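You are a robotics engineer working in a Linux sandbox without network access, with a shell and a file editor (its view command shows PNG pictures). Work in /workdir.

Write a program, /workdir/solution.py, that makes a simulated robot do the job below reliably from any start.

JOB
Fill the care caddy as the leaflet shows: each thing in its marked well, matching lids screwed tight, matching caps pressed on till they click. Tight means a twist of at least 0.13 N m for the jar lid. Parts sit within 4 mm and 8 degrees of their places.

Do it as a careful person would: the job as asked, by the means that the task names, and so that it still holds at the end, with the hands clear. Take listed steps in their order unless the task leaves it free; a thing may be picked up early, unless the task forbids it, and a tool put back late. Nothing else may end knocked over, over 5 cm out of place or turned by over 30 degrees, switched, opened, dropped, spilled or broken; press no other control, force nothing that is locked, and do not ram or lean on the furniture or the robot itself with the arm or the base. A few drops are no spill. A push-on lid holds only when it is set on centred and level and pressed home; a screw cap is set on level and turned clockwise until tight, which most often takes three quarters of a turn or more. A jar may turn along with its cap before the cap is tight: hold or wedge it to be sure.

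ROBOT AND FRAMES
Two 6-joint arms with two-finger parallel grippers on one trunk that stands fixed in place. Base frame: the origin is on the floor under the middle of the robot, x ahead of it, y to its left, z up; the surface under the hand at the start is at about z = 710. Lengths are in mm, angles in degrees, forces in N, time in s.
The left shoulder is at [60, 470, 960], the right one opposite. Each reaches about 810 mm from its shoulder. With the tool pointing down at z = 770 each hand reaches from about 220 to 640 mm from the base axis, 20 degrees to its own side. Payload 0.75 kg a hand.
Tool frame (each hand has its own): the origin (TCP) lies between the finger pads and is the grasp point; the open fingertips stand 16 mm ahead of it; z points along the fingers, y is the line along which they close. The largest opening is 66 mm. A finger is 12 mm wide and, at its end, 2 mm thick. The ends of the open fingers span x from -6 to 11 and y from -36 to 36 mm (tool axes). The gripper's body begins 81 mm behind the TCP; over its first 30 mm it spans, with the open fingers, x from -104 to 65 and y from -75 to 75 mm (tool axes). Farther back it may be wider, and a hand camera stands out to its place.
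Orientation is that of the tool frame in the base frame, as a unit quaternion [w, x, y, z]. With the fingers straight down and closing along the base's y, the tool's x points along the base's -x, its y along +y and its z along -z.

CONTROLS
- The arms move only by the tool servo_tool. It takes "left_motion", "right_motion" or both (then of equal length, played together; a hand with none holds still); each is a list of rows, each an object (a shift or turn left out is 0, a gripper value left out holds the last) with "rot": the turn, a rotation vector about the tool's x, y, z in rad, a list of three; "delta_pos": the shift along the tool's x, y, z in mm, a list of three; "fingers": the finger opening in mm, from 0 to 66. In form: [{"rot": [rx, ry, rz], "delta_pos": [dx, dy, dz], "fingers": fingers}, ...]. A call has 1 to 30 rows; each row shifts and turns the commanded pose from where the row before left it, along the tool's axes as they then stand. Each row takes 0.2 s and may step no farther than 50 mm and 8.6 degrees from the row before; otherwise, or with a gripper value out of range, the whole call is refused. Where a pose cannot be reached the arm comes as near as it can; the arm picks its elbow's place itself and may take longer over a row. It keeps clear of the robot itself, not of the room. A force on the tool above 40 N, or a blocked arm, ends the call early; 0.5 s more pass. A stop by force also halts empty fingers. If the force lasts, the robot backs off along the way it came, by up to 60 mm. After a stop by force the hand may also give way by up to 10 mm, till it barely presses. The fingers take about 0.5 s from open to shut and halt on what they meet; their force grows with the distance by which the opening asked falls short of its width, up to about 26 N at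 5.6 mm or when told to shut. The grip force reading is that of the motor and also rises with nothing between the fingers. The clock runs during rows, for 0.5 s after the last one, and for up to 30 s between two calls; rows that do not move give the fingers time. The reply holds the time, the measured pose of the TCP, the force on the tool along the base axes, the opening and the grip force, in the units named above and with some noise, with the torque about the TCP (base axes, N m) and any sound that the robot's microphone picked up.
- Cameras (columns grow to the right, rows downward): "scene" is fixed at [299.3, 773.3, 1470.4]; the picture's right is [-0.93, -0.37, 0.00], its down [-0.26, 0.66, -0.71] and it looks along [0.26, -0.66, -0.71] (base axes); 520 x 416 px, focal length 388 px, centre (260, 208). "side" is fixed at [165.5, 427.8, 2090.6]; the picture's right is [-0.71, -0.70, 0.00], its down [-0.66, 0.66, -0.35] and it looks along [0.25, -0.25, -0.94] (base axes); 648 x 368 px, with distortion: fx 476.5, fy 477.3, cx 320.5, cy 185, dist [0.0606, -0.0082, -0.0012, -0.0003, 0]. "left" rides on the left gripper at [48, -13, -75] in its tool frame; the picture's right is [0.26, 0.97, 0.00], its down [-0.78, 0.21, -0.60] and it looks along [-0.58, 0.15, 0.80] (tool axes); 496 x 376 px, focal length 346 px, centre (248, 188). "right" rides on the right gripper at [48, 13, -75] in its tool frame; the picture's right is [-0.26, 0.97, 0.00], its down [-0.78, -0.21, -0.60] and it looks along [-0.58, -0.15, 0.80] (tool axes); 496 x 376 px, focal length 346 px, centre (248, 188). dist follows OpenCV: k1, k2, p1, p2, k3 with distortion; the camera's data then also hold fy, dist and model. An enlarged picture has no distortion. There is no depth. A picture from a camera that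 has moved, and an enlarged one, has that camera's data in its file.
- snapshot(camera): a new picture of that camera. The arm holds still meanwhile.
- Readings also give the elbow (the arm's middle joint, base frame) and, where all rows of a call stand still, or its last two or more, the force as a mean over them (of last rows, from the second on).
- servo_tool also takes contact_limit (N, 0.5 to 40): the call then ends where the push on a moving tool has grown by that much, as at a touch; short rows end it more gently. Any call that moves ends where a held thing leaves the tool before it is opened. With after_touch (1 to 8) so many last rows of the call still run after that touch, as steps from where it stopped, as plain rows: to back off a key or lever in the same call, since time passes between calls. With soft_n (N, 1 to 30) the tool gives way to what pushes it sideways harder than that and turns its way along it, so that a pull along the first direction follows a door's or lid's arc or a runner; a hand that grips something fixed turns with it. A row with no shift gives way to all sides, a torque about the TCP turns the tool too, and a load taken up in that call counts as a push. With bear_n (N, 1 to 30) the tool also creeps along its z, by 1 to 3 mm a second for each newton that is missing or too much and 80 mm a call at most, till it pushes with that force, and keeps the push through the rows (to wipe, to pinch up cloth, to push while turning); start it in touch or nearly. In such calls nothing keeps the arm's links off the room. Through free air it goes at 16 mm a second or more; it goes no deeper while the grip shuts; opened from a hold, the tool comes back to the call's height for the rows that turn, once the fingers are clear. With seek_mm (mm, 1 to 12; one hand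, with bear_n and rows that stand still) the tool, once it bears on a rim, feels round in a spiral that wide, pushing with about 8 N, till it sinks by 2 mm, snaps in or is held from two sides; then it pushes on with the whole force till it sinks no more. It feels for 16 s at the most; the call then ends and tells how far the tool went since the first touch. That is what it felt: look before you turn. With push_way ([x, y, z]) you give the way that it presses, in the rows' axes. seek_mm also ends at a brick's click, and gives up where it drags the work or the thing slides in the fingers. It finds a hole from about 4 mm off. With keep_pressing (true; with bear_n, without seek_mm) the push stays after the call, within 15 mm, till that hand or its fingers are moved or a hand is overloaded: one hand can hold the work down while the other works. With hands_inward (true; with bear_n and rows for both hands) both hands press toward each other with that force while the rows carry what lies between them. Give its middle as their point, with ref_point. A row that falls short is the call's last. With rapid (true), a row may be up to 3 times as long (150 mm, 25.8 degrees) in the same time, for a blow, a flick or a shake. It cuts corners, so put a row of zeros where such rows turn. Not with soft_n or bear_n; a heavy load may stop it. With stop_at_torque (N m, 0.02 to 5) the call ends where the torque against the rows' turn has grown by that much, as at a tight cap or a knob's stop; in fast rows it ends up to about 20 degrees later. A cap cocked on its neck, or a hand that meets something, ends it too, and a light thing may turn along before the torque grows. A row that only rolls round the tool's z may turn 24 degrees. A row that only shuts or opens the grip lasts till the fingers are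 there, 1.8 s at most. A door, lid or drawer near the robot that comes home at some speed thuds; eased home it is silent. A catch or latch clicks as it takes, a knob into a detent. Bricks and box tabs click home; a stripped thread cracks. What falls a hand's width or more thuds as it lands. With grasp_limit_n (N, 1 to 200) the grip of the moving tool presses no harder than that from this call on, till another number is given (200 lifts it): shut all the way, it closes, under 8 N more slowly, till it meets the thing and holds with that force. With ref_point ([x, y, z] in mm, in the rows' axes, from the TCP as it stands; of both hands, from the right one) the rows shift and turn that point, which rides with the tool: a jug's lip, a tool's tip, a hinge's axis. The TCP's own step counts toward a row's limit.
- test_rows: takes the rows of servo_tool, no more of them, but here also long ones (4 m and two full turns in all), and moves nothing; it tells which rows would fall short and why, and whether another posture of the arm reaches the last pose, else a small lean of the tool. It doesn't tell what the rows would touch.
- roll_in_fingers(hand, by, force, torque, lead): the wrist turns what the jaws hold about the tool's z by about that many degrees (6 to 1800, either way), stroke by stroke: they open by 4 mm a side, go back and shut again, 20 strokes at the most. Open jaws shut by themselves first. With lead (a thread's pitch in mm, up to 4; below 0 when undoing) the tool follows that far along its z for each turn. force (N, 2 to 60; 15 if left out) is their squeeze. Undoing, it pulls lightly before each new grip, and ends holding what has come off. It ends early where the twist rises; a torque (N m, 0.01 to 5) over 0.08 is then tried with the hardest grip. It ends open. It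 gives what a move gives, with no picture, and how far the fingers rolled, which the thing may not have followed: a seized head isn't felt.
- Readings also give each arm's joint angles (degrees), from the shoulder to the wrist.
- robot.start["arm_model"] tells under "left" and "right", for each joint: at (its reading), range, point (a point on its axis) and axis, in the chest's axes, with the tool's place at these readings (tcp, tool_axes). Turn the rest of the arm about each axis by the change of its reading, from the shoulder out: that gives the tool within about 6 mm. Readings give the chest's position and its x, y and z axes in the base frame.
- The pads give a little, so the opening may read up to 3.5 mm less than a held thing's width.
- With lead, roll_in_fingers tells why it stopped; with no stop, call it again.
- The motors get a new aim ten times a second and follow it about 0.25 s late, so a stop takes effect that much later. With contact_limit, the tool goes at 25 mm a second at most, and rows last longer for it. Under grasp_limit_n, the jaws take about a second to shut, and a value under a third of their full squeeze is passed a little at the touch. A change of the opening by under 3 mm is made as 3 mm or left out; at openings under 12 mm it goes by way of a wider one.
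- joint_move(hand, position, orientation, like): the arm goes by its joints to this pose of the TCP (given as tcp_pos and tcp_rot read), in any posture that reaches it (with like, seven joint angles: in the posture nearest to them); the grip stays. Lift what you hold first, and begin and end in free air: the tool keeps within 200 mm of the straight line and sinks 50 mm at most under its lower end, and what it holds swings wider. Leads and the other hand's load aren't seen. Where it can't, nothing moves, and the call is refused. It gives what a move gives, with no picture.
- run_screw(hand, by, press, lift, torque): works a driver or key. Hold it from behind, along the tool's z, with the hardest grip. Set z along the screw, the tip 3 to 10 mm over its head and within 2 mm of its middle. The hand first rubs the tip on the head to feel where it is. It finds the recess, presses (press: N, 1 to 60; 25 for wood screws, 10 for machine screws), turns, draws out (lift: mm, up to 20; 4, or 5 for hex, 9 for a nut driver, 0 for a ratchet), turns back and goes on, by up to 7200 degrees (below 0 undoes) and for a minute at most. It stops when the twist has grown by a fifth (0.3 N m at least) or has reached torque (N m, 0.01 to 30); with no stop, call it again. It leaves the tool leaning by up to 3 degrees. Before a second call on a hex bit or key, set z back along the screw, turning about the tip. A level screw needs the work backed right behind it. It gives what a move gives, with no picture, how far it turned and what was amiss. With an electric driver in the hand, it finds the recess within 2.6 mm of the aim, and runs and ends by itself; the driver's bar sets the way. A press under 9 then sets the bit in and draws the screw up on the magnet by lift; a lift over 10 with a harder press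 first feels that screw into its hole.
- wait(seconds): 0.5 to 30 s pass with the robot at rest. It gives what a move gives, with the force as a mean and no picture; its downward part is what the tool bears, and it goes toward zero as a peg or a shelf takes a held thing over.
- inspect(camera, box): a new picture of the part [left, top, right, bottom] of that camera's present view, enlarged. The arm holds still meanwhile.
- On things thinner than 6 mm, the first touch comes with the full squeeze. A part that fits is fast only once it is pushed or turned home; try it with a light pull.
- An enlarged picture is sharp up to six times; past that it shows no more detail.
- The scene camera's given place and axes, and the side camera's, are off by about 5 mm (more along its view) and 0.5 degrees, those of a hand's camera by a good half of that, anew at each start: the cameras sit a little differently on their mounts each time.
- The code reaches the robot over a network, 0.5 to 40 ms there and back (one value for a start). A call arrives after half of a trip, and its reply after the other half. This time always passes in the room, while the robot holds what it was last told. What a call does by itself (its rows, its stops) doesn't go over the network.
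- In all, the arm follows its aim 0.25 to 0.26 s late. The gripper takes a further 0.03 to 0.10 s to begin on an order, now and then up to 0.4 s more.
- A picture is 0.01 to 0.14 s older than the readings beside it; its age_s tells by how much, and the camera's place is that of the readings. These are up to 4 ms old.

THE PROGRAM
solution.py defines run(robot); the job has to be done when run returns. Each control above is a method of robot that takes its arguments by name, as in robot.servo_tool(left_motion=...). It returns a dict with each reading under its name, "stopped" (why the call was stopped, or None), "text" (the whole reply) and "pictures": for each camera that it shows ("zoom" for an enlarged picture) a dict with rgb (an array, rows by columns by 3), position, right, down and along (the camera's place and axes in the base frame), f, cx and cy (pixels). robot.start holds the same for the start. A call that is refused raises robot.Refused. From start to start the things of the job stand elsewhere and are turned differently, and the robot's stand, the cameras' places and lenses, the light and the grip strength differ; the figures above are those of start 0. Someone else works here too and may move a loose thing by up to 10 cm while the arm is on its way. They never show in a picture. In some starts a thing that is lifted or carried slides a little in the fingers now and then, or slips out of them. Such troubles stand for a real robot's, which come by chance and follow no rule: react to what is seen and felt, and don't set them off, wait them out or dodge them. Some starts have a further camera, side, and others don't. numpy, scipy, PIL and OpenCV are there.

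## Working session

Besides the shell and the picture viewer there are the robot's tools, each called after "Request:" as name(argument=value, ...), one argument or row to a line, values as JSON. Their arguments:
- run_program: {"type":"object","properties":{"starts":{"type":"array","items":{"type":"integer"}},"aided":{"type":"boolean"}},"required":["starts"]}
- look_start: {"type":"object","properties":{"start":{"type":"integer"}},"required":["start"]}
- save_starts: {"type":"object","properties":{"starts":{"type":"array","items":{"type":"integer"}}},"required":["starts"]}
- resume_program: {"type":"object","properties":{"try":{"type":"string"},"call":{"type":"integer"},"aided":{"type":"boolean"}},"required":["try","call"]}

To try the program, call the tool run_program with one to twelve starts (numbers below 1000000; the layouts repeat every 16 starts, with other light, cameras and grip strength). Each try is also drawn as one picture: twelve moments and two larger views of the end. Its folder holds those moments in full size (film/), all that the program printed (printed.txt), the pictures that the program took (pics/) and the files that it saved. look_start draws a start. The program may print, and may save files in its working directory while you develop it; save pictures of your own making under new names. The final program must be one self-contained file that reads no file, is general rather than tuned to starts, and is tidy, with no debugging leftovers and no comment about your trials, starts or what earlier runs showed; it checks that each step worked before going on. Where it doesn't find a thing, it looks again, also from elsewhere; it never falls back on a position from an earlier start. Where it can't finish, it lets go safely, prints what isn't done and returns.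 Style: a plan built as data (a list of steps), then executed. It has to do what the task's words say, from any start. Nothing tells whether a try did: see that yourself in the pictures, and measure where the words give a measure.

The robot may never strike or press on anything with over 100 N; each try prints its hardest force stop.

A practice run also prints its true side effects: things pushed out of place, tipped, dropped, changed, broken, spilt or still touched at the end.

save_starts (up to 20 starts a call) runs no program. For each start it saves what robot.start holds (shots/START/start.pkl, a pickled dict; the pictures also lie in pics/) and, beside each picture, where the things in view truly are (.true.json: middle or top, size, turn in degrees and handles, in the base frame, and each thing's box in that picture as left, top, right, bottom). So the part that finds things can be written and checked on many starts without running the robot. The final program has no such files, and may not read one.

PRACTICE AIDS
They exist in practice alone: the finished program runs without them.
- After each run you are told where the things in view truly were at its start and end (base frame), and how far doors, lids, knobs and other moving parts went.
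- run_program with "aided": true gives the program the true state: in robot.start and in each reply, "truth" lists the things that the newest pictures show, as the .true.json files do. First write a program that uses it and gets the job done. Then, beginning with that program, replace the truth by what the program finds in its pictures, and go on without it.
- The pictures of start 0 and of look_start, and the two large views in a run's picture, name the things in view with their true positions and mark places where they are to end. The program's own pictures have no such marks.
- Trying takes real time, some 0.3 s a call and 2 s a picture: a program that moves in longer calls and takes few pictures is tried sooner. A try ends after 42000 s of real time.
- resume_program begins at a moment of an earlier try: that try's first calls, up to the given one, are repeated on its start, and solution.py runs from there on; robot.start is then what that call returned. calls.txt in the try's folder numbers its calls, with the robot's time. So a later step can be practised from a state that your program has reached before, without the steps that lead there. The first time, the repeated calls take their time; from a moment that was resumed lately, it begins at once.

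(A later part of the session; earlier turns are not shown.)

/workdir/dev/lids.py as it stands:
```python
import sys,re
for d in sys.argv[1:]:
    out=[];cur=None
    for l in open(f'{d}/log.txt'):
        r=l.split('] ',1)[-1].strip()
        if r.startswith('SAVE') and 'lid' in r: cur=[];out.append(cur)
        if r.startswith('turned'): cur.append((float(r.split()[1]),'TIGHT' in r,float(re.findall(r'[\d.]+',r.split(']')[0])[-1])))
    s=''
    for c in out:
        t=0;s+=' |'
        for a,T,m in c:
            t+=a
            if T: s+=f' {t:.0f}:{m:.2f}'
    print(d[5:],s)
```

Request:
run_program(
  starts=[225,226,227,228,229,230,231,232],
)

```text
start 225: the program ran to its end; ended at 2058 s after 1507 calls; force stops 0; side effects: none; picture: runs/036_start225/film.png
truly, at the start (base frame, mm): care caddy middle [461.0, -13.0, 730.0], turned 175.0 degrees; cleaner bottle middle [591.0, 291.0, 763.0], turned 68.0 degrees; protector bottle middle [576.0, 141.0, 763.0], turned 39.0 degrees; freshener bottle middle [381.0, 167.0, 763.0], turned -173.0 degrees; paint dauber middle [600.0, -375.0, 755.0], turned -90.0 degrees; paint dauber middle [600.0, -265.0, 755.0], turned -90.0 degrees; paint dauber middle [600.0, -430.0, 755.0], turned -90.0 degrees; paint dauber middle [600.0, -320.0, 755.0], turned -90.0 degrees; soft sneaker brush middle [515.0, 408.0, 723.0], turned -13.0 degrees; medium sneaker brush middle [320.0, 354.0, 723.0], turned 97.0 degrees; stiff sneaker brush middle [354.0, 257.0, 734.0], turned -31.0 degrees; cream jar middle [509.0, -322.0, 738.0], turned -143.0 degrees; cream jar middle [602.0, -209.0, 738.0], turned 83.0 degrees; cream jar middle [239.0, -225.0, 732.0], turned -66.0 degrees; suede eraser middle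 [443.0, -352.0, 735.0], turned 53.0 degrees; spray cap middle [502.0, 300.0, 729.0], turned 58.0 degrees
truly, at the end (base frame, mm): care caddy middle [464.0, -11.0, 730.0], turned 175.0 degrees; cleaner bottle middle [586.0, -93.0, 771.0], turned 14.0 degrees; protector bottle middle [527.0, -87.0, 771.0], turned 67.0 degrees; freshener bottle middle [470.0, -82.0, 771.0], turned -104.0 degrees; paint dauber middle [420.0, -78.0, 763.0], turned -49.0 degrees; paint dauber middle [384.0, -74.0, 763.0], turned -55.0 degrees; paint dauber middle [348.0, -71.0, 763.0], turned -53.0 degrees; paint dauber middle [312.0, -67.0, 763.0], turned -56.0 degrees; soft sneaker brush middle [573.0, -29.0, 745.0], turned 176.0 degrees; medium sneaker brush middle [463.0, -20.0, 744.0], turned 175.0 degrees; stiff sneaker brush middle [356.0, -11.0, 744.0], turned -6.0 degrees; cream jar middle [590.0, 29.0, 746.0], turned -98.0 degrees; cream jar middle [516.0, 36.0, 746.0], turned 172.0 degrees; cream jar middle [442.0, 43.0, 746.0], turned 172.0 degrees; suede eraser middle [357.0, 51.0, 743.0], turned 175.0 degrees; spray cap middle [586.0, -93.0, 811.0], turned -67.0 degrees
soft brush: the soft brush is not where it was
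The caddy is filled.

start 226: the program ran to its end; ended at 1621 s after 1228 calls; force stops 0; side effects: none; picture: runs/036_start226/film.png
truly, at the start (base frame, mm): care caddy middle [514.0, 0.0, 730.0], turned -90.0 degrees; cleaner bottle middle [594.0, 300.0, 763.0], turned -90.0 degrees; protector bottle middle [476.0, 297.0, 763.0], turned -121.0 degrees; freshener bottle middle [574.0, 352.0, 763.0], turned -172.0 degrees; paint dauber middle [600.0, -325.0, 755.0], turned -90.0 degrees; paint dauber middle [562.0, -215.0, 755.0], turned -179.0 degrees; paint dauber middle [600.0, -380.0, 755.0], turned -90.0 degrees; paint dauber middle [524.0, -247.0, 755.0], turned 20.0 degrees; soft sneaker brush middle [437.0, 230.0, 736.0], turned 0.0 degrees; medium sneaker brush middle [457.0, 419.0, 735.0], turned -27.0 degrees; stiff sneaker brush middle [319.0, 275.0, 730.0], turned -133.0 degrees; cream jar middle [538.0, -300.0, 738.0], turned -90.0 degrees; cream jar middle [508.0, -376.0, 738.0], turned -143.0 degrees; cream jar middle [355.0, -102.0, 736.0], turned -177.0 degrees; suede eraser middle [461.0, -270.0, 735.0], turned 180.0 degrees; spray cap middle [527.0, 370.0, 729.0], turned -90.0 degrees
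truly, at the end (base frame, mm): care caddy middle [516.0, 0.0, 730.0], turned -90.0 degrees; cleaner bottle middle [587.0, 127.0, 771.0], turned -70.0 degrees; protector bottle middle [586.0, 69.0, 771.0], turned 176.0 degrees; freshener bottle middle [586.0, 11.0, 771.0], turned 112.0 degrees; paint dauber middle [586.0, -38.0, 763.0], turned -42.0 degrees; paint dauber middle [585.0, -75.0, 763.0], turned -172.0 degrees; paint dauber middle [585.0, -111.0, 763.0], turned -58.0 degrees; paint dauber middle [584.0, -147.0, 763.0], turned 44.0 degrees; soft sneaker brush middle [525.0, 107.0, 744.0], turned -90.0 degrees; medium sneaker brush middle [525.0, 0.0, 744.0], turned 90.0 degrees; stiff sneaker brush middle [524.0, -109.0, 744.0], turned 89.0 degrees; cream jar middle [465.0, 122.0, 746.0], turned -94.0 degrees; cream jar middle [464.0, 48.0, 746.0], turned -3.0 degrees; cream jar middle [463.0, -26.0, 746.0], turned 86.0 degrees; suede eraser middle [462.0, -112.0, 743.0], turned -90.0 degrees; spray cap middle [587.0, 127.0, 811.0], turned -117.0 degrees
stiff brush: the left arm was stopped: stopped in row 6 (left hand): the held thing left the tool; the commanded pose is now the measured one
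The caddy is filled.

start 227: the program ran to its end; ended at 1616 s after 1213 calls; force stops 0; side effects: none; picture: runs/036_start227/film.png
truly, at the start (base frame, mm): care caddy middle [514.0, 50.0, 730.0], turned -90.0 degrees; cleaner bottle middle [617.0, 361.0, 763.0], turned -66.0 degrees; protector bottle middle [622.0, 291.0, 763.0], turned -83.0 degrees; freshener bottle middle [498.0, 535.0, 727.0], turned -176.0 degrees; paint dauber middle [617.0, -255.0, 755.0], turned 1.0 degrees; paint dauber middle [600.0, -165.0, 755.0], turned -90.0 degrees; paint dauber middle [600.0, -330.0, 755.0], turned -90.0 degrees; paint dauber middle [600.0, -220.0, 755.0], turned -90.0 degrees; soft sneaker brush middle [392.0, 276.0, 736.0], turned 65.0 degrees; medium sneaker brush middle [445.0, 491.0, 733.0], turned 89.0 degrees; stiff sneaker brush middle [411.0, 376.0, 736.0], turned 18.0 degrees; cream jar middle [538.0, -250.0, 738.0], turned -90.0 degrees; cream jar middle [507.0, -339.0, 738.0], turned -118.0 degrees; cream jar middle [354.0, -25.0, 737.0], turned -140.0 degrees; suede eraser middle [439.0, -423.0, 729.0], turned 94.0 degrees; spray cap middle [527.0, 420.0, 729.0], turned -90.0 degrees
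truly, at the end (base frame, mm): care caddy middle [515.0, 50.0, 730.0], turned -91.0 degrees; cleaner bottle middle [587.0, 177.0, 771.0], turned -79.0 degrees; protector bottle middle [586.0, 120.0, 771.0], turned -98.0 degrees; freshener bottle middle [586.0, 61.0, 771.0], turned 153.0 degrees; paint dauber middle [585.0, 12.0, 763.0], turned 4.0 degrees; paint dauber middle [585.0, -25.0, 763.0], turned -64.0 degrees; paint dauber middle [584.0, -60.0, 763.0], turned -66.0 degrees; paint dauber middle [584.0, -97.0, 763.0], turned -78.0 degrees; soft sneaker brush middle [526.0, 158.0, 744.0], turned 89.0 degrees; medium sneaker brush middle [524.0, 50.0, 744.0], turned -91.0 degrees; stiff sneaker brush middle [524.0, -58.0, 744.0], turned -91.0 degrees; cream jar middle [464.0, 172.0, 746.0], turned -4.0 degrees; cream jar middle [464.0, 98.0, 746.0], turned -4.0 degrees; cream jar middle [463.0, 24.0, 746.0], turned 176.0 degrees; suede eraser middle [463.0, -62.0, 743.0], turned 89.0 degrees; spray cap middle [587.0, 177.0, 811.0], turned -108.0 degrees
The caddy is filled.

start 228: the program ran to its end; ended at 1808 s after 1323 calls; force stops 0; side effects: none; picture: runs/036_start228/film.png
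truly, at the start (base frame, mm): care caddy middle [514.0, 150.0, 730.0], turned -90.0 degrees; cleaner bottle middle [594.0, 450.0, 763.0], turned -90.0 degrees; protector bottle middle [620.0, 369.0, 763.0], turned 104.0 degrees; freshener bottle middle [594.0, 520.0, 763.0], turned -90.0 degrees; paint dauber middle [556.0, -65.0, 755.0], turned -104.0 degrees; paint dauber middle [600.0, -65.0, 755.0], turned -90.0 degrees; paint dauber middle [600.0, -230.0, 755.0], turned -90.0 degrees; paint dauber middle [600.0, -120.0, 755.0], turned -90.0 degrees; soft sneaker brush middle [398.0, 377.0, 736.0], turned 87.0 degrees; medium sneaker brush middle [388.0, 605.0, 723.0], turned 164.0 degrees; stiff sneaker brush middle [342.0, 487.0, 733.0], turned 123.0 degrees; cream jar middle [538.0, -150.0, 738.0], turned -90.0 degrees; cream jar middle [538.0, -225.0, 738.0], turned -90.0 degrees; cream jar middle [351.0, 74.0, 736.0], turned 11.0 degrees; suede eraser middle [494.0, -97.0, 735.0], turned 173.0 degrees; spray cap middle [520.0, 568.0, 727.0], turned -31.0 degrees
truly, at the end (base frame, mm): care caddy middle [516.0, 149.0, 730.0], turned -90.0 degrees; cleaner bottle middle [588.0, 276.0, 771.0], turned -112.0 degrees; protector bottle middle [587.0, 218.0, 771.0], turned 104.0 degrees; freshener bottle middle [587.0, 160.0, 771.0], turned -140.0 degrees; paint dauber middle [586.0, 110.0, 763.0], turned -42.0 degrees; paint dauber middle [586.0, 74.0, 763.0], turned -59.0 degrees; paint dauber middle [585.0, 39.0, 763.0], turned -123.0 degrees; paint dauber middle [585.0, 2.0, 763.0], turned -93.0 degrees; soft sneaker brush middle [527.0, 256.0, 744.0], turned 90.0 degrees; medium sneaker brush middle [526.0, 149.0, 744.0], turned -90.0 degrees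; stiff sneaker brush middle [525.0, 38.0, 745.0], turned -89.0 degrees; cream jar middle [465.0, 271.0, 746.0], turned -3.0 degrees; cream jar middle [464.0, 197.0, 746.0], turned -3.0 degrees; cream jar middle [464.0, 123.0, 746.0], turned -3.0 degrees; suede eraser middle [463.0, 37.0, 743.0], turned -90.0 degrees; spray cap middle [588.0, 276.0, 811.0], turned -141.0 degrees
teal jar: the left arm was stopped: stopped in row 6 (left hand): the held thing left the tool; the commanded pose is now the measured one
medium brush: the medium brush is not where it was
stiff brush: the left arm was stopped: stopped in row 1 (left hand): the held thing left the tool; the commanded pose is now the measured one
The caddy is filled.

start 229: the program ran to its end; ended at 1682 s after 1288 calls; force stops 0; side effects: none; picture: runs/036_start229/film.png
truly, at the start (base frame, mm): care caddy middle [514.0, 150.0, 730.0], turned -90.0 degrees; cleaner bottle middle [594.0, 450.0, 763.0], turned -90.0 degrees; protector bottle middle [609.0, 375.0, 763.0], turned 114.0 degrees; freshener bottle middle [594.0, 520.0, 763.0], turned -90.0 degrees; paint dauber middle [600.0, -175.0, 755.0], turned -90.0 degrees; paint dauber middle [609.0, -76.0, 755.0], turned -141.0 degrees; paint dauber middle [600.0, -230.0, 755.0], turned -90.0 degrees; paint dauber middle [600.0, -120.0, 755.0], turned -90.0 degrees; soft sneaker brush middle [421.0, 375.0, 736.0], turned 114.0 degrees; medium sneaker brush middle [397.0, 587.0, 733.0], turned 51.0 degrees; stiff sneaker brush middle [371.0, 463.0, 736.0], turned 152.0 degrees; cream jar middle [538.0, -150.0, 738.0], turned -90.0 degrees; cream jar middle [538.0, -225.0, 738.0], turned -90.0 degrees; cream jar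 middle [538.0, -75.0, 738.0], turned -90.0 degrees; suede eraser middle [395.0, -192.0, 735.0], turned 29.0 degrees; spray cap middle [527.0, 545.0, 729.0], turned -22.0 degrees
truly, at the end (base frame, mm): care caddy middle [517.0, 149.0, 730.0], turned -91.0 degrees; cleaner bottle middle [589.0, 276.0, 771.0], turned -115.0 degrees; protector bottle middle [588.0, 218.0, 771.0], turned 159.0 degrees; freshener bottle middle [588.0, 160.0, 771.0], turned -149.0 degrees; paint dauber middle [587.0, 110.0, 763.0], turned -8.0 degrees; paint dauber middle [587.0, 74.0, 763.0], turned -128.0 degrees; paint dauber middle [586.0, 38.0, 763.0], turned 0.0 degrees; paint dauber middle [586.0, 2.0, 763.0], turned -67.0 degrees; soft sneaker brush middle [527.0, 257.0, 744.0], turned 89.0 degrees; medium sneaker brush middle [526.0, 148.0, 744.0], turned -91.0 degrees; stiff sneaker brush middle [526.0, 40.0, 744.0], turned -91.0 degrees; cream jar middle [466.0, 271.0, 746.0], turned -4.0 degrees; cream jar middle [465.0, 197.0, 746.0], turned -4.0 degrees; cream jar middle [465.0, 123.0, 746.0], turned -4.0 degrees; suede eraser middle [465.0, 38.0, 743.0], turned -91.0 degrees; spray cap middle [589.0, 276.0, 811.0], turned -55.0 degrees
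The caddy is filled.

start 230: the program ran to its end; ended at 1784 s after 1311 calls; force stops 0; side effects: none; picture: runs/036_start230/film.png
truly, at the start (base frame, mm): care caddy middle [514.0, 0.0, 730.0], turned -90.0 degrees; cleaner bottle middle [377.0, 68.0, 763.0], turned 178.0 degrees; protector bottle middle [469.0, 290.0, 763.0], turned -46.0 degrees; freshener bottle middle [594.0, 370.0, 763.0], turned -90.0 degrees; paint dauber middle [589.0, -261.0, 755.0], turned 95.0 degrees; paint dauber middle [627.0, -274.0, 755.0], turned 88.0 degrees; paint dauber middle [600.0, -380.0, 755.0], turned -90.0 degrees; paint dauber middle [550.0, -245.0, 755.0], turned 100.0 degrees; soft sneaker brush middle [437.0, 230.0, 736.0], turned 0.0 degrees; medium sneaker brush middle [414.0, 434.0, 734.0], turned 106.0 degrees; stiff sneaker brush middle [382.0, 297.0, 736.0], turned 159.0 degrees; cream jar middle [538.0, -300.0, 738.0], turned -90.0 degrees; cream jar middle [504.0, -419.0, 737.0], turned 71.0 degrees; cream jar middle [349.0, -7.0, 736.0], turned -42.0 degrees; suede eraser middle [372.0, -246.0, 735.0], turned 67.0 degrees; spray cap middle [490.0, 427.0, 723.0], turned 52.0 degrees
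truly, at the end (base frame, mm): care caddy middle [516.0, 1.0, 730.0], turned -90.0 degrees; cleaner bottle middle [587.0, 128.0, 771.0], turned -160.0 degrees; protector bottle middle [586.0, 71.0, 771.0], turned -12.0 degrees; freshener bottle middle [586.0, 12.0, 771.0], turned -15.0 degrees; paint dauber middle [586.0, -38.0, 763.0], turned 152.0 degrees; paint dauber middle [586.0, -73.0, 763.0], turned 128.0 degrees; paint dauber middle [585.0, -110.0, 763.0], turned -49.0 degrees; paint dauber middle [586.0, -145.0, 763.0], turned 120.0 degrees; soft sneaker brush middle [526.0, 108.0, 744.0], turned -90.0 degrees; medium sneaker brush middle [525.0, 0.0, 744.0], turned -90.0 degrees; stiff sneaker brush middle [525.0, -106.0, 744.0], turned 89.0 degrees; cream jar middle [464.0, 123.0, 746.0], turned -93.0 degrees; cream jar middle [464.0, 49.0, 746.0], turned -93.0 degrees; cream jar middle [464.0, -25.0, 746.0], turned -3.0 degrees; suede eraser middle [463.0, -111.0, 743.0], turned 90.0 degrees; spray cap middle [587.0, 128.0, 811.0], turned 103.0 degrees
medium brush: the left arm was stopped: stopped in row 1 (left hand): the held thing left the tool; the commanded pose is now the measured one
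The caddy is filled.

start 231: the program ran to its end; ended at 1560 s after 1170 calls; force stops 0; side effects: none; picture: runs/036_start231/film.png
truly, at the start (base frame, mm): care caddy middle [514.0, 0.0, 730.0], turned -90.0 degrees; cleaner bottle middle [594.0, 300.0, 763.0], turned -90.0 degrees; protector bottle middle [655.0, -83.0, 757.0], turned 180.0 degrees; freshener bottle middle [594.0, 370.0, 763.0], turned -90.0 degrees; paint dauber middle [600.0, -325.0, 755.0], turned -90.0 degrees; paint dauber middle [602.0, -198.0, 755.0], turned -7.0 degrees; paint dauber middle [511.0, -335.0, 755.0], turned 100.0 degrees; paint dauber middle [611.0, -273.0, 755.0], turned 117.0 degrees; soft sneaker brush middle [412.0, 225.0, 736.0], turned 9.0 degrees; medium sneaker brush middle [447.0, 458.0, 730.0], turned -52.0 degrees; stiff sneaker brush middle [336.0, 338.0, 733.0], turned 37.0 degrees; cream jar middle [520.0, -263.0, 738.0], turned -2.0 degrees; cream jar middle [518.0, -427.0, 736.0], turned -12.0 degrees; cream jar middle [454.0, -219.0, 738.0], turned -114.0 degrees; suede eraser middle [373.0, -372.0, 735.0], turned -141.0 degrees; spray cap middle [527.0, 370.0, 729.0], turned -90.0 degrees
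truly, at the end (base frame, mm): care caddy middle [516.0, -1.0, 730.0], turned -90.0 degrees; cleaner bottle middle [587.0, 126.0, 771.0], turned -118.0 degrees; protector bottle middle [586.0, 69.0, 771.0], turned 71.0 degrees; freshener bottle middle [586.0, 10.0, 771.0], turned -9.0 degrees; paint dauber middle [586.0, -39.0, 763.0], turned -80.0 degrees; paint dauber middle [585.0, -76.0, 763.0], turned 3.0 degrees; paint dauber middle [585.0, -111.0, 763.0], turned 109.0 degrees; paint dauber middle [584.0, -148.0, 763.0], turned 155.0 degrees; soft sneaker brush middle [526.0, 106.0, 744.0], turned -90.0 degrees; medium sneaker brush middle [526.0, -2.0, 744.0], turned 90.0 degrees; stiff sneaker brush middle [525.0, -110.0, 744.0], turned -90.0 degrees; cream jar middle [465.0, 121.0, 746.0], turned 87.0 degrees; cream jar middle [464.0, 47.0, 746.0], turned 177.0 degrees; cream jar middle [464.0, -27.0, 746.0], turned -93.0 degrees; suede eraser middle [464.0, -112.0, 743.0], turned -91.0 degrees; spray cap middle [587.0, 126.0, 811.0], turned -100.0 degrees
The caddy is filled.

start 232: the program ran to its end; ended at 2147 s after 1482 calls; force stops 0; side effects: none; picture: runs/036_start232/film.png
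truly, at the start (base frame, mm): care caddy middle [514.0, 50.0, 730.0], turned -90.0 degrees; cleaner bottle middle [466.0, 406.0, 763.0], turned -24.0 degrees; protector bottle middle [549.0, 347.0, 763.0], turned -144.0 degrees; freshener bottle middle [594.0, 420.0, 763.0], turned -90.0 degrees; paint dauber middle [600.0, -275.0, 755.0], turned -90.0 degrees; paint dauber middle [600.0, -165.0, 755.0], turned -90.0 degrees; paint dauber middle [600.0, -330.0, 755.0], turned -90.0 degrees; paint dauber middle [593.0, -201.0, 755.0], turned -5.0 degrees; soft sneaker brush middle [419.0, 274.0, 736.0], turned -149.0 degrees; medium sneaker brush middle [339.0, 369.0, 733.0], turned -29.0 degrees; stiff sneaker brush middle [437.0, 350.0, 736.0], turned 0.0 degrees; cream jar middle [538.0, -250.0, 738.0], turned -90.0 degrees; cream jar middle [538.0, -325.0, 738.0], turned -90.0 degrees; cream jar middle [525.0, -168.0, 738.0], turned 111.0 degrees; suede eraser middle [433.0, -380.0, 732.0], turned -93.0 degrees; spray cap middle [532.0, 448.0, 729.0], turned 21.0 degrees
truly, at the end (base frame, mm): care caddy middle [526.0, 44.0, 730.0], turned -94.0 degrees; cleaner bottle middle [604.0, 167.0, 771.0], turned -56.0 degrees; protector bottle middle [601.0, 109.0, 771.0], turned -146.0 degrees; freshener bottle middle [597.0, 51.0, 771.0], turned -172.0 degrees; paint dauber middle [593.0, 2.0, 763.0], turned -30.0 degrees; paint dauber middle [592.0, -35.0, 763.0], turned -34.0 degrees; paint dauber middle [589.0, -71.0, 763.0], turned -65.0 degrees; paint dauber middle [587.0, -107.0, 763.0], turned 7.0 degrees; soft sneaker brush middle [542.0, 150.0, 744.0], turned 87.0 degrees; medium sneaker brush middle [536.0, 43.0, 744.0], turned 86.0 degrees;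 stiff sneaker brush middle [529.0, -64.0, 744.0], turned -94.0 degrees; cream jar middle [482.0, 169.0, 746.0], turned -7.0 degrees; cream jar middle [477.0, 95.0, 746.0], turned -97.0 degrees; cream jar middle [473.0, 21.0, 746.0], turned 177.0 degrees; suede eraser middle [467.0, -65.0, 743.0], turned 86.0 degrees; spray cap middle [604.0, 167.0, 811.0], turned -12.0 degrees
purple lid: the left arm was stopped: stopped in row 30 (left hand): the held thing left the tool; the commanded pose is now the measured one
purple lid: the left arm cannot reach there
purple lid: the fingers missed it
purple lid: it does not sit in its place
purple lid: the purple lid is not where it was
yellow lid: the yellow lid is not where it was
yellow lid: no hand can take it there
yellow lid: no hand can take it there
yellow lid: no hand can take it there
yellow lid: no hand can take it there
yellow lid: no hand can take it there
yellow lid: no hand can take it there
yellow lid: no hand can take it there
yellow lid: no hand can take it there
yellow lid: no hand can take it there
yellow lid: no hand can take it there
yellow lid: no hand can take it there
Not done: yellow lid
```

```bash
cd /workdir; python3 dev/lids.py runs/036_*; python3 dev/st.py runs/036_start232; grep -n -E "SAVE" runs/036_start232/log.txt
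```

```text
036_start225  | 563:0.65 570:0.53 | 548:0.79 553:0.58 | 555:0.71 560:0.59
036_start226  | 554:0.80 566:0.65 | 549:0.89 558:0.77 | 561:0.69 567:0.59
036_start227  | 545:0.59 548:0.65 | 545:0.55 551:0.63 | 545:0.57 551:0.79
036_start228  | 546:0.52 555:0.69 | 551:0.77 556:0.55 | 556:0.53 572:0.58
036_start229  | 551:0.57 556:0.60 | 625:0.58 637:0.52 | 558:0.58 573:0.57
036_start230  | 549:0.69 552:0.62 | 555:0.67 565:0.69 | 545:0.53 549:0.87
036_start231  | 545:0.67 547:0.75 | 556:0.66 569:0.66 | 552:0.82 556:0.57
036_start232  | 647:0.51 664:0.52 | 549:0.59 554:0.51 | |
== runs/036_start232
[302 445] purple lid left 5.0 | STOPPED servo_tool stopped in row 30 (left hand): the held thing left the tool; the commanded pose is now the measured one
[302 445] purple lid left 5.0 | TROUBLE purple lid the left arm was stopped: stopped in row 30 (left hand): the held thing left the tool; the commanded pose is no
[319 494] purple lid left -35.0 | check purple lid 0.46 [0.49 0.91] [ -1.61 -1.01 -14.04] [ 15.18 179.34 0. ]
[336 522] purple lid left 0.01 | grip 0.52 foot [-3.63 0.34 -7.38] turn [ 0.1 -28.95 -0.05] w 35.3
[347 532] purple lid left 0.01 | stuck off [-0.24 -2.61 7.02] rot [-0.34 -0.06 -0.17] F [-3.7 0.6 8.9]
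[359 542] purple lid left 0.01 | stuck off [ 0.57 -2.11 7.02] rot [ 0.03 0.12 -0.01] F [-7.3 2.1 7.4]
[371 552] purple lid left 0.01 | stuck off [-0.16 -0.57 7.57] rot [-0.18 -0.03 -0.06] F [-7. 4. 8.5]
[384 563] purple lid left 0.01 | stuck off [ 2.94 -1.79 7.47] rot [-0.38 -0.02 0.01] F [-2.2 -0.3 9.3]
[396 573] purple lid left 0.01 | stuck off [-0.31 -1.07 7.1 ] rot [-0.36 0.07 -0.11] F [ 2.7 -2.4 6. ]
[409 592] purple lid left 0.01 | TROUBLE purple lid the left arm cannot reach there
[416 604] purple lid left 0.01 | caddy None 25 [189 137] [516.6 50.32 -89.99]
[426 618] purple lid left 0.01 | TROUBLE purple lid the fingers missed it
[433 625] purple lid left 0.01 | caddy None 25 [163 126] [516.6 50.32 -89.99]
[433 625] purple lid left 0.01 | in place purple lid 0.05 [0.06 0.76] [-0.27 -0.79 1.47] 0.09
[433 625] purple lid left 0.01 | TROUBLE purple lid it does not sit in its place
[440 638] purple lid left 0.01 | caddy True 3 [1185. 983. 33.94] [526.33 44.76 -93.48]
[463 690] purple lid left -45.0 | grip 0.47 foot [2.81 0.29 0.6 ] turn [ -0.01 -35.62 0.06] w 37.0
[478 726] purple lid left -45.0 | check purple lid 0.52 [0.56 0.89] [-11.93 -8.11 -0.24] [ 0. -0.01 -17.7 ]
[482 752] purple lid left 49.99 | check purple lid 0.0 [0. 0.42] [ 0.36 -0.7 -0.02] [-0. -0. 0.82]
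[482 752] purple lid left 49.99 | TROUBLE purple lid the purple lid is not where it was
[523 828] purple lid right -40.0 | caddy None 25 [0 0] [526.6 44.48 -93.57]
[756 1244] yellow lid right 50.0 | check yellow lid 0.01 [0.02 0.01] [2.38 0.92 0.66] [-0. 0. 0.72]
[756 1244] yellow lid right 50.0 | TROUBLE yellow lid the yellow lid is not where it was
[769 1262] yellow lid right 50.0 | find yellow lid 0.22 None None
[852 1363] yellow lid right 50.0 | TROUBLE yellow lid no hand can take it there
[854 1382] yellow lid right 50.0 | TROUBLE yellow lid no hand can take it there
[856 1389] yellow lid right 50.0 | TROUBLE yellow lid no hand can take it there
[858 1396] yellow lid right 50.0 | TROUBLE yellow lid no hand can take it there
[860 1404] yellow lid right 50.0 | TROUBLE yellow lid no hand can take it there
[873 1427] soft brush left 5.01 | at grasp [-0.83 2.99 -1.68] 1.9
[1011 1592] suede eraser right 0.98 | grip 0.69 foot [-1.46 -0.85 2.23] turn [ 1.03 -1.48 -0.42] w 20.2
[1455 2073] pink cap left 29.99 | TROUBLE yellow lid no hand can take it there
[1457 2082] pink cap left 29.99 | TROUBLE yellow lid no hand can take it there
[1459 2088] pink cap left 29.99 | TROUBLE yellow lid no hand can take it there
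[1461 2095] pink cap left 29.99 | TROUBLE yellow lid no hand can take it there
[1463 2102] pink cap left 29.99 | TROUBLE yellow lid no hand can take it there
[1465 2109] pink cap left 29.99 | TROUBLE yellow lid no hand can take it there
65:[135 198] SAVE 135 purple jar
117:[194 298] SAVE 194 teal jar
170:[254 374] SAVE 254 yellow jar
199:[286 414] SAVE 286 purple lid
493:[639 1034] SAVE 639 teal lid
593:[752 1216] SAVE 752 yellow lid
671:[860 1404] SAVE 860 soft brush
708:[902 1458] SAVE 902 medium brush
741:[938 1498] SAVE 938 stiff brush
794:[998 1574] SAVE 998 suede eraser
824:[1033 1619] SAVE 1033 white dauber
853:[1065 1656] SAVE 1065 black dauber
883:[1098 1691] SAVE 1098 red dauber
913:[1131 1726] SAVE 1131 blue dauber
943:[1164 1758] SAVE 1164 cleaner bottle
978:[1202 1801] SAVE 1202 protector bottle
1012:[1240 1840] SAVE 1240 freshener bottle
1040:[1271 1878] SAVE 1271 green cap
1098:[1334 1943] SAVE 1334 orange cap
1164:[1405 2014] SAVE 1405 pink cap
1224:[1455 2073] SAVE 1455 yellow lid
```

```bash
cd /workdir && sed -n '199,372p' runs/036_start232/log.txt | grep -v -E "travel|  sink|   in " | cut -c1-190; echo ......; sed -n '593,671p' runs/036_start232/log.txt | grep -v -E "travel|  sink|   in |caddy" | cut -c1-190; grep -E "find yellow lid" runs/036_start232/log.txt; ls runs/036_start232/d | grep jpg | sed -n 14,50p | tr '\n' ' '
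```

```text
[286 414] SAVE 286 purple lid
[286 414] hop purple lid left lean 5.0 open 58.0 None 2.2
[290 426]    caddy None 0 [0 0] [515.89  49.95 -90.09]
[290 426] check purple lid 0.72 [0.76 0.91] [-0.68 -0.63  0.29] [-0.01  0.   -0.23]
[296 433] at grasp [-0.95 -1.52  1.04] 2.8
[298 435] closed 36.2 38 28.9 [-0.95 -1.43  0.95]
[300 436] grip 0.69 foot [-0.11  0.12 -0.21] turn [-0.01 -0.   -0.02] w 36.2
[302 445] STOPPED servo_tool stopped in row 30 (left hand): the held thing left the tool; the commanded pose is now the measured one
[302 445] TROUBLE purple lid the left arm was stopped: stopped in row 30 (left hand): the held thing left the tool; the commanded pose is now the measured one
[310 458]    caddy True 0 [1180.   1000.      0.44] [516.07  49.84 -90.12]
[313 462]    caddy True 0 [1010.    872.      0.49] [516.1   49.97 -90.11]
[316 466]    caddy True 0 [628.   533.     0.68] [516.2   49.97 -90.11]
[316 466] in place purple lid 0.49 [0.55 0.83] [ 1.81 -0.9   1.63] 0.06
[316 466]    open jar 0.72
[316 466] find purple lid 0.64 [461.24 122.48 751.03] [-0. -0. -1.]
[316 466] hop purple lid left lean -35.0 open 58.0 [ 296.  -165.   729.1] 41.11
[319 494]    caddy True 0 [235.   206.     0.84] [516.33  50.   -90.12]
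[319 494] check purple lid 0.46 [0.49 0.91] [ -1.61  -1.01 -14.04] [ 15.18 179.34   0.  ]
[319 494] hop purple lid left lean 0.01 open 58.0 None 2.23
[323 504]    caddy True 0 [791.   689.     2.24] [516.41  49.82 -90.13]
[323 504] check purple lid 0.55 [0.63 0.8 ] [ 0.45 -1.37  0.17] [-0.    0.    0.06]
[328 509] at grasp [-1.03  1.25 -0.45] 3.1
[330 511] closed 35.3 38 29.0 [-2.25  1.4  -1.55]
[332 512] grip 0.43 foot [0.22 0.22 0.01] turn [-0.02  0.   -0.05] w 35.3
[336 522]    held [0.34 0.5  0.52 0.51]
[336 522] grip 0.52 foot [-3.63  0.34 -7.38] turn [  0.1  -28.95  -0.05] w 35.3
[336 522]    caddy True 0 [138.   129.     0.25] [516.29  49.94 -90.12]
[339 526]    held [0.73 0.64 0.61 0.59]
[339 526] grip 0.61 foot [-0.13  0.05  0.13] turn [0.01 0.02 0.  ] w 35.3
[339 526]    caddy True 0 [132.   123.     0.36] [516.39  49.94 -90.09]
[347 532]    stuck off [-0.24 -2.61  7.02] rot [-0.34 -0.06 -0.17] F [-3.7  0.6  8.9] M [-0.06  0.16 -0.02] lag [-0.62  1.35 -0.09 -0.37 -0.21 -0.39] w 35.0
[351 536]    held [0.74 0.62 0.6  0.62]
[351 536] grip 0.62 foot [-0.1  -0.09 -0.22] turn [-0.03 -0.13  0.03] w 35.0
[351 536]    caddy True 0 [117.   105.     0.05] [516.49  49.96 -90.03]
[359 542]    stuck off [ 0.57 -2.11  7.02] rot [ 0.03  0.12 -0.01] F [-7.3  2.1  7.4] M [-0.09 -0.15  0.08] lag [-0.21  1.11 -0.1  -0.49 -0.01 -0.57] w 35.0
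[363 546]    held [0.75 0.64 0.63 0.63]
[363 546] grip 0.63 foot [ 0.03 -0.03 -0.09] turn [-0.01 -0.14  0.01] w 35.0
[363 546]    caddy True 0 [121.   104.     0.04] [516.51  50.05 -90.06]
[371 552]    stuck off [-0.16 -0.57  7.57] rot [-0.18 -0.03 -0.06] F [-7.   4.   8.5] M [ 0.03  0.07 -0.01] lag [ 0.22  1.4  -0.45 -0.42 -0.13 -0.12] w 35.0
[375 556]    held [0.76 0.64 0.64 0.63]
[375 556] grip 0.64 foot [-0.04  0.02 -0.02] turn [ 0.01 -0.1   0.01] w 35.0
[375 556]    caddy True 0 [122.   106.     0.05] [516.68  50.04 -90.02]
[384 563]    stuck off [ 2.94 -1.79  7.47] rot [-0.38 -0.02  0.01] F [-2.2 -0.3  9.3] M [-0.07 -0.11 -0.01] lag [-0.02  1.31  0.19 -1.13  0.31  0.12] w 35.0
[388 567]    held [0.74 0.62 0.63 0.6 ]
[388 567] grip 0.62 foot [-0.06  0.02  0.04] turn [ 0.02 -0.07  0.  ] w 35.0
[388 567]    caddy True 0 [127.   109.     0.08] [516.78  50.05 -90.02]
[396 573]    stuck off [-0.31 -1.07  7.1 ] rot [-0.36  0.07 -0.11] F [ 2.7 -2.4  6. ] M [-0.03  0.09 -0.05] lag [-0.27  0.81  0.74 -0.53 -0.29  0.04] w 35.0
[400 577]    held [0.75 0.62 0.58 0.62]
[400 577] grip 0.62 foot [-0.01 -0.05 -0.05] turn [-0.01 -0.1   0.02] w 35.0
[400 577]    caddy True 0 [119.   103.     0.11] [516.6   50.32 -89.99]
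[406 582]    lowered off [ 0.03 -3.69  6.3 ] rot [-0.18 -0.23 -0.36] F [-10.9   5.6  10. ] M [-0.04  0.08 -0.03] lag [-0.08  1.22 -0.43  0.01 -0.85 -0.4 ] w 35.0
[407 590] turned 100.44 of 245 M [ 0.03 -0.09  0.3 ] F [-23.4  11.5   8.6] off [-9.54 -5.18 -3.48] 35.0
[409 592] TROUBLE purple lid the left arm cannot reach there
[413 597] stroke left 0.0 245
[416 604]    caddy None 25 [189 137] [516.6   50.32 -89.99]
[416 604] in place purple lid 0.22 [0.25 0.8 ] [ 1.45 -0.17  1.17] 0.52
[416 604]    open jar 0.05
[421 609] at grasp [0.77 0.6  0.17] 2.8
[423 613] closed 11.0 38 29.2 [ 2.5  -1.61  2.94]
[426 618] TROUBLE purple lid the fingers missed it
[430 623] stroke left 0.0 245
[433 625]    caddy None 25 [163 126] [516.6   50.32 -89.99]
[433 625] in place purple lid 0.05 [0.06 0.76] [-0.27 -0.79  1.47] 0.09
[433 625]    open jar 0.03
[433 625] TROUBLE purple lid it does not sit in its place
[440 638]    caddy True 3 [1185.    983.     33.94] [526.33  44.76 -93.48]
[443 642]    caddy True 0 [988.   820.     0.44] [526.3   44.65 -93.49]
[446 645]    caddy True 0 [587.  491.    0.6] [526.37  44.56 -93.49]
[446 645] in place purple lid 0.29 [0.32 0.88] [-0.6  -0.62  0.79] 0.15
[446 645]    open jar 0.44
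[446 645] find purple lid 0.65 [458.02 165.98 751.  ] [-0.  0. -1.]
[446 645] hop purple lid left lean -45.0 open 58.0 [ 296.  -165.   729.1] 38.99
[450 672]    caddy True 0 [309.   263.     0.75] [526.37  44.42 -93.5 ]
[450 672] check purple lid 0.63 [0.67 0.91] [-0.15  0.17  0.04] [-0.01  0.    0.56]
[455 677] at grasp [-0.25 -0.34 -0.42] 4.3
[457 680] closed 37.1 38 28.9 [ 0.41 -1.27 -0.71]
[459 681] grip 0.44 foot [-0.19  0.17  0.07] turn [-0.01  0.    0.  ] w 37.1
[463 690]    held [0.23 0.39 0.47 0.4 ]
[463 690] grip 0.47 foot [2.81 0.29 0.6 ] turn [ -0.01 -35.62   0.06] w 37.0
[463 690]    caddy None 0 [0 0] [526.37  44.42 -93.5 ]
[466 714]    held [0.68 0.55 0.49 0.56]
[466 714] grip 0.57 foot [-0.28 -0.06  0.31] turn [0.02 0.06 0.12] w 37.0
[466 714]    caddy True 0 [97.   78.    0.06] [526.38  44.49 -93.5 ]
[473 720]    set down off [ -0.08   2.78 -11.95] rot [0.37 0.21 0.04] F [-1.   1.4  3.7] M [ 0.08  0.09 -0.06] lag [-0.27  0.56  0.3   0.1  -0.02  0.44] w 37.0
[478 726]    caddy True 0 [224.   141.     0.25] [526.45  44.43 -93.5 ]
[478 726] check purple lid 0.52 [0.56 0.89] [-11.93  -8.11  -0.24] [  0.    -0.01 -17.7 ]
[478 726] hop purple lid left lean 49.99 open 58.0 [296. 292. 710.] 16.95
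[482 752]    caddy None 0 [0 0] [526.45  44.43 -93.5 ]
[482 752] check purple lid 0.0 [0.   0.42] [ 0.36 -0.7  -0.02] [-0.   -0.    0.82]
[482 752] TROUBLE purple lid the purple lid is not where it was
[489 763]    caddy True 0 [175.   129.     0.98] [526.66  44.47 -93.53]
[492 767]    caddy True 0 [448.  361.    0.2] [526.66  44.5  -93.55]
[495 770]    caddy True 0 [890.   689.     0.29] [526.6   44.48 -93.57]
[495 770] find purple lid 0.86 [275.1   67.2  717.17] [ 0.  0. -1.]
[495 770] hop purple lid right lean -40.0 open 58.0 [ 296.  -303.   729.1] 38.64
[499 797]    caddy None 0 [0 0] [526.6   44.48 -93.57]
......
[752 1216] SAVE 752 yellow lid
[752 1216] hop yellow lid right lean 50.0 open 50.0 [280.   0. 710.] 20.76
[756 1244] check yellow lid 0.01 [0.02 0.01] [2.38 0.92 0.66] [-0.    0.    0.72]
[756 1244] TROUBLE yellow lid the yellow lid is not where it was
[769 1262] leaning 0.22 0.15
[769 1262] find yellow lid 0.22 None None
[852 1363] leaning 0.34 0.51
[852 1363] find yellow lid 0.41 [462.57  25.31 741.73] [-0.09  0.54  0.84]
[852 1363] TROUBLE yellow lid no hand can take it there
[854 1382] TROUBLE yellow lid no hand can take it there
[856 1389] TROUBLE yellow lid no hand can take it there
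[858 1396] TROUBLE yellow lid no hand can take it there
[860 1404] TROUBLE yellow lid no hand can take it there
[860 1404] SAVE 860 soft brush
[135 198] find yellow lid 0.35 [ 539.54 -163.8   735.08] [0. 1. 0.]
[769 1262] find yellow lid 0.22 None None
[852 1363] find yellow lid 0.41 [462.57  25.31 741.73] [-0.09  0.54  0.84]
0234_grip.jpg 0238_grip.jpg 0254_place.jpg 0258_check.jpg 0267_grip.jpg 0271_grip.jpg 0286_place.jpg 0290_check.jpg 0300_grip.jpg 0316_found.jpg 0316_place.jpg 0319_check.jpg 0323_check.jpg 0332_grip.jpg 0336_grip.jpg 0339_grip.jpg 0351_grip.jpg 0363_grip.jpg 0375_grip.jpg 0388_grip.jpg 0400_grip.jpg 0416_place.jpg 0433_place.jpg 0446_found.jpg 0446_place.jpg 0450_check.jpg 0459_grip.jpg 0463_grip.jpg 0466_grip.jpg 0478_check.jpg 0482_check.jpg 0495_found.jpg 0499_check.jpg 0508_grip.jpg 0513_grip.jpg 0523_check.jpg 0527_check.jpg 
```

```bash
cd /workdir; ls; ls runs | tail -20; ls runs/036_start232 | head; ls runs/036_start232/d | head -100; wc -l src/*; df -h /workdir | tail -1
```

```text
dev
log.txt
pics
runs
shots
solution.py
src
start0
v
030_start208
030_start210
030_start212
030_start213
030_start218
030_start221
030_start223
031_start223
032_start224
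033_start224
034_start212
035_start223
036_start225
036_start226
036_start227
036_start228
036_start229
036_start230
036_start231
036_start232
calls.txt
d
film
film.png
log.txt
pics
printed.txt
solution.py
state1033.pkl
state1065.pkl
0138_check.jpg
0138_check.pkl
0147_grip.jpg
0147_grip.pkl
0151_grip.jpg
0151_grip.pkl
0161_check.jpg
0161_check.pkl
0165_check.jpg
0165_check.pkl
0174_grip.jpg
0174_grip.pkl
0178_grip.jpg
0178_grip.pkl
0194_place.jpg
0194_place.pkl
0198_check.jpg
0198_check.pkl
0207_grip.jpg
0207_grip.pkl
0211_grip.jpg
0211_grip.pkl
0221_check.jpg
0221_check.pkl
0225_check.jpg
0225_check.pkl
0234_grip.jpg
0234_grip.pkl
0238_grip.jpg
0238_grip.pkl
0254_place.jpg
0254_place.pkl
0258_check.jpg
0258_check.pkl
0267_grip.jpg
0267_grip.pkl
0271_grip.jpg
0271_grip.pkl
0286_place.jpg
0286_place.pkl
0290_check.jpg
0290_check.pkl
0300_grip.jpg
0300_grip.pkl
0316_found.jpg
0316_found.pkl
0316_place.jpg
0316_place.pkl
0319_check.jpg
0319_check.pkl
0323_check.jpg
0323_check.pkl
0332_grip.jpg
0332_grip.pkl
0336_grip.jpg
0336_grip.pkl
0339_grip.jpg
0339_grip.pkl
0351_grip.jpg
0351_grip.pkl
0363_grip.jpg
0363_grip.pkl
0375_grip.jpg
0375_grip.pkl
0388_grip.jpg
0388_grip.pkl
0400_grip.jpg
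0400_grip.pkl
0416_place.jpg
0416_place.pkl
0433_place.jpg
0433_place.pkl
0446_found.jpg
0446_found.pkl
0446_place.jpg
0446_place.pkl
0450_check.jpg
0450_check.pkl
0459_grip.jpg
0459_grip.pkl
0463_grip.jpg
0463_grip.pkl
0466_grip.jpg
0466_grip.pkl
0478_check.jpg
0478_check.pkl
0482_check.jpg
0482_check.pkl
0495_found.jpg
0495_found.pkl
0499_check.jpg
0499_check.pkl
0508_grip.jpg
0508_grip.pkl
0513_grip.jpg
0513_grip.pkl
0523_check.jpg
0523_check.pkl
0527_check.jpg
0527_check.pkl
   110 src/1_geometry.py
   192 src/2_shapes.py
   277 src/3_arm.py
   329 src/4_views.py
   414 src/5_world.py
   233 src/6_plan.py
   214 src/7_looking.py
   433 src/8_job.py
  2202 total
/dev/vda        252G  6.5G   75G   8% /
```

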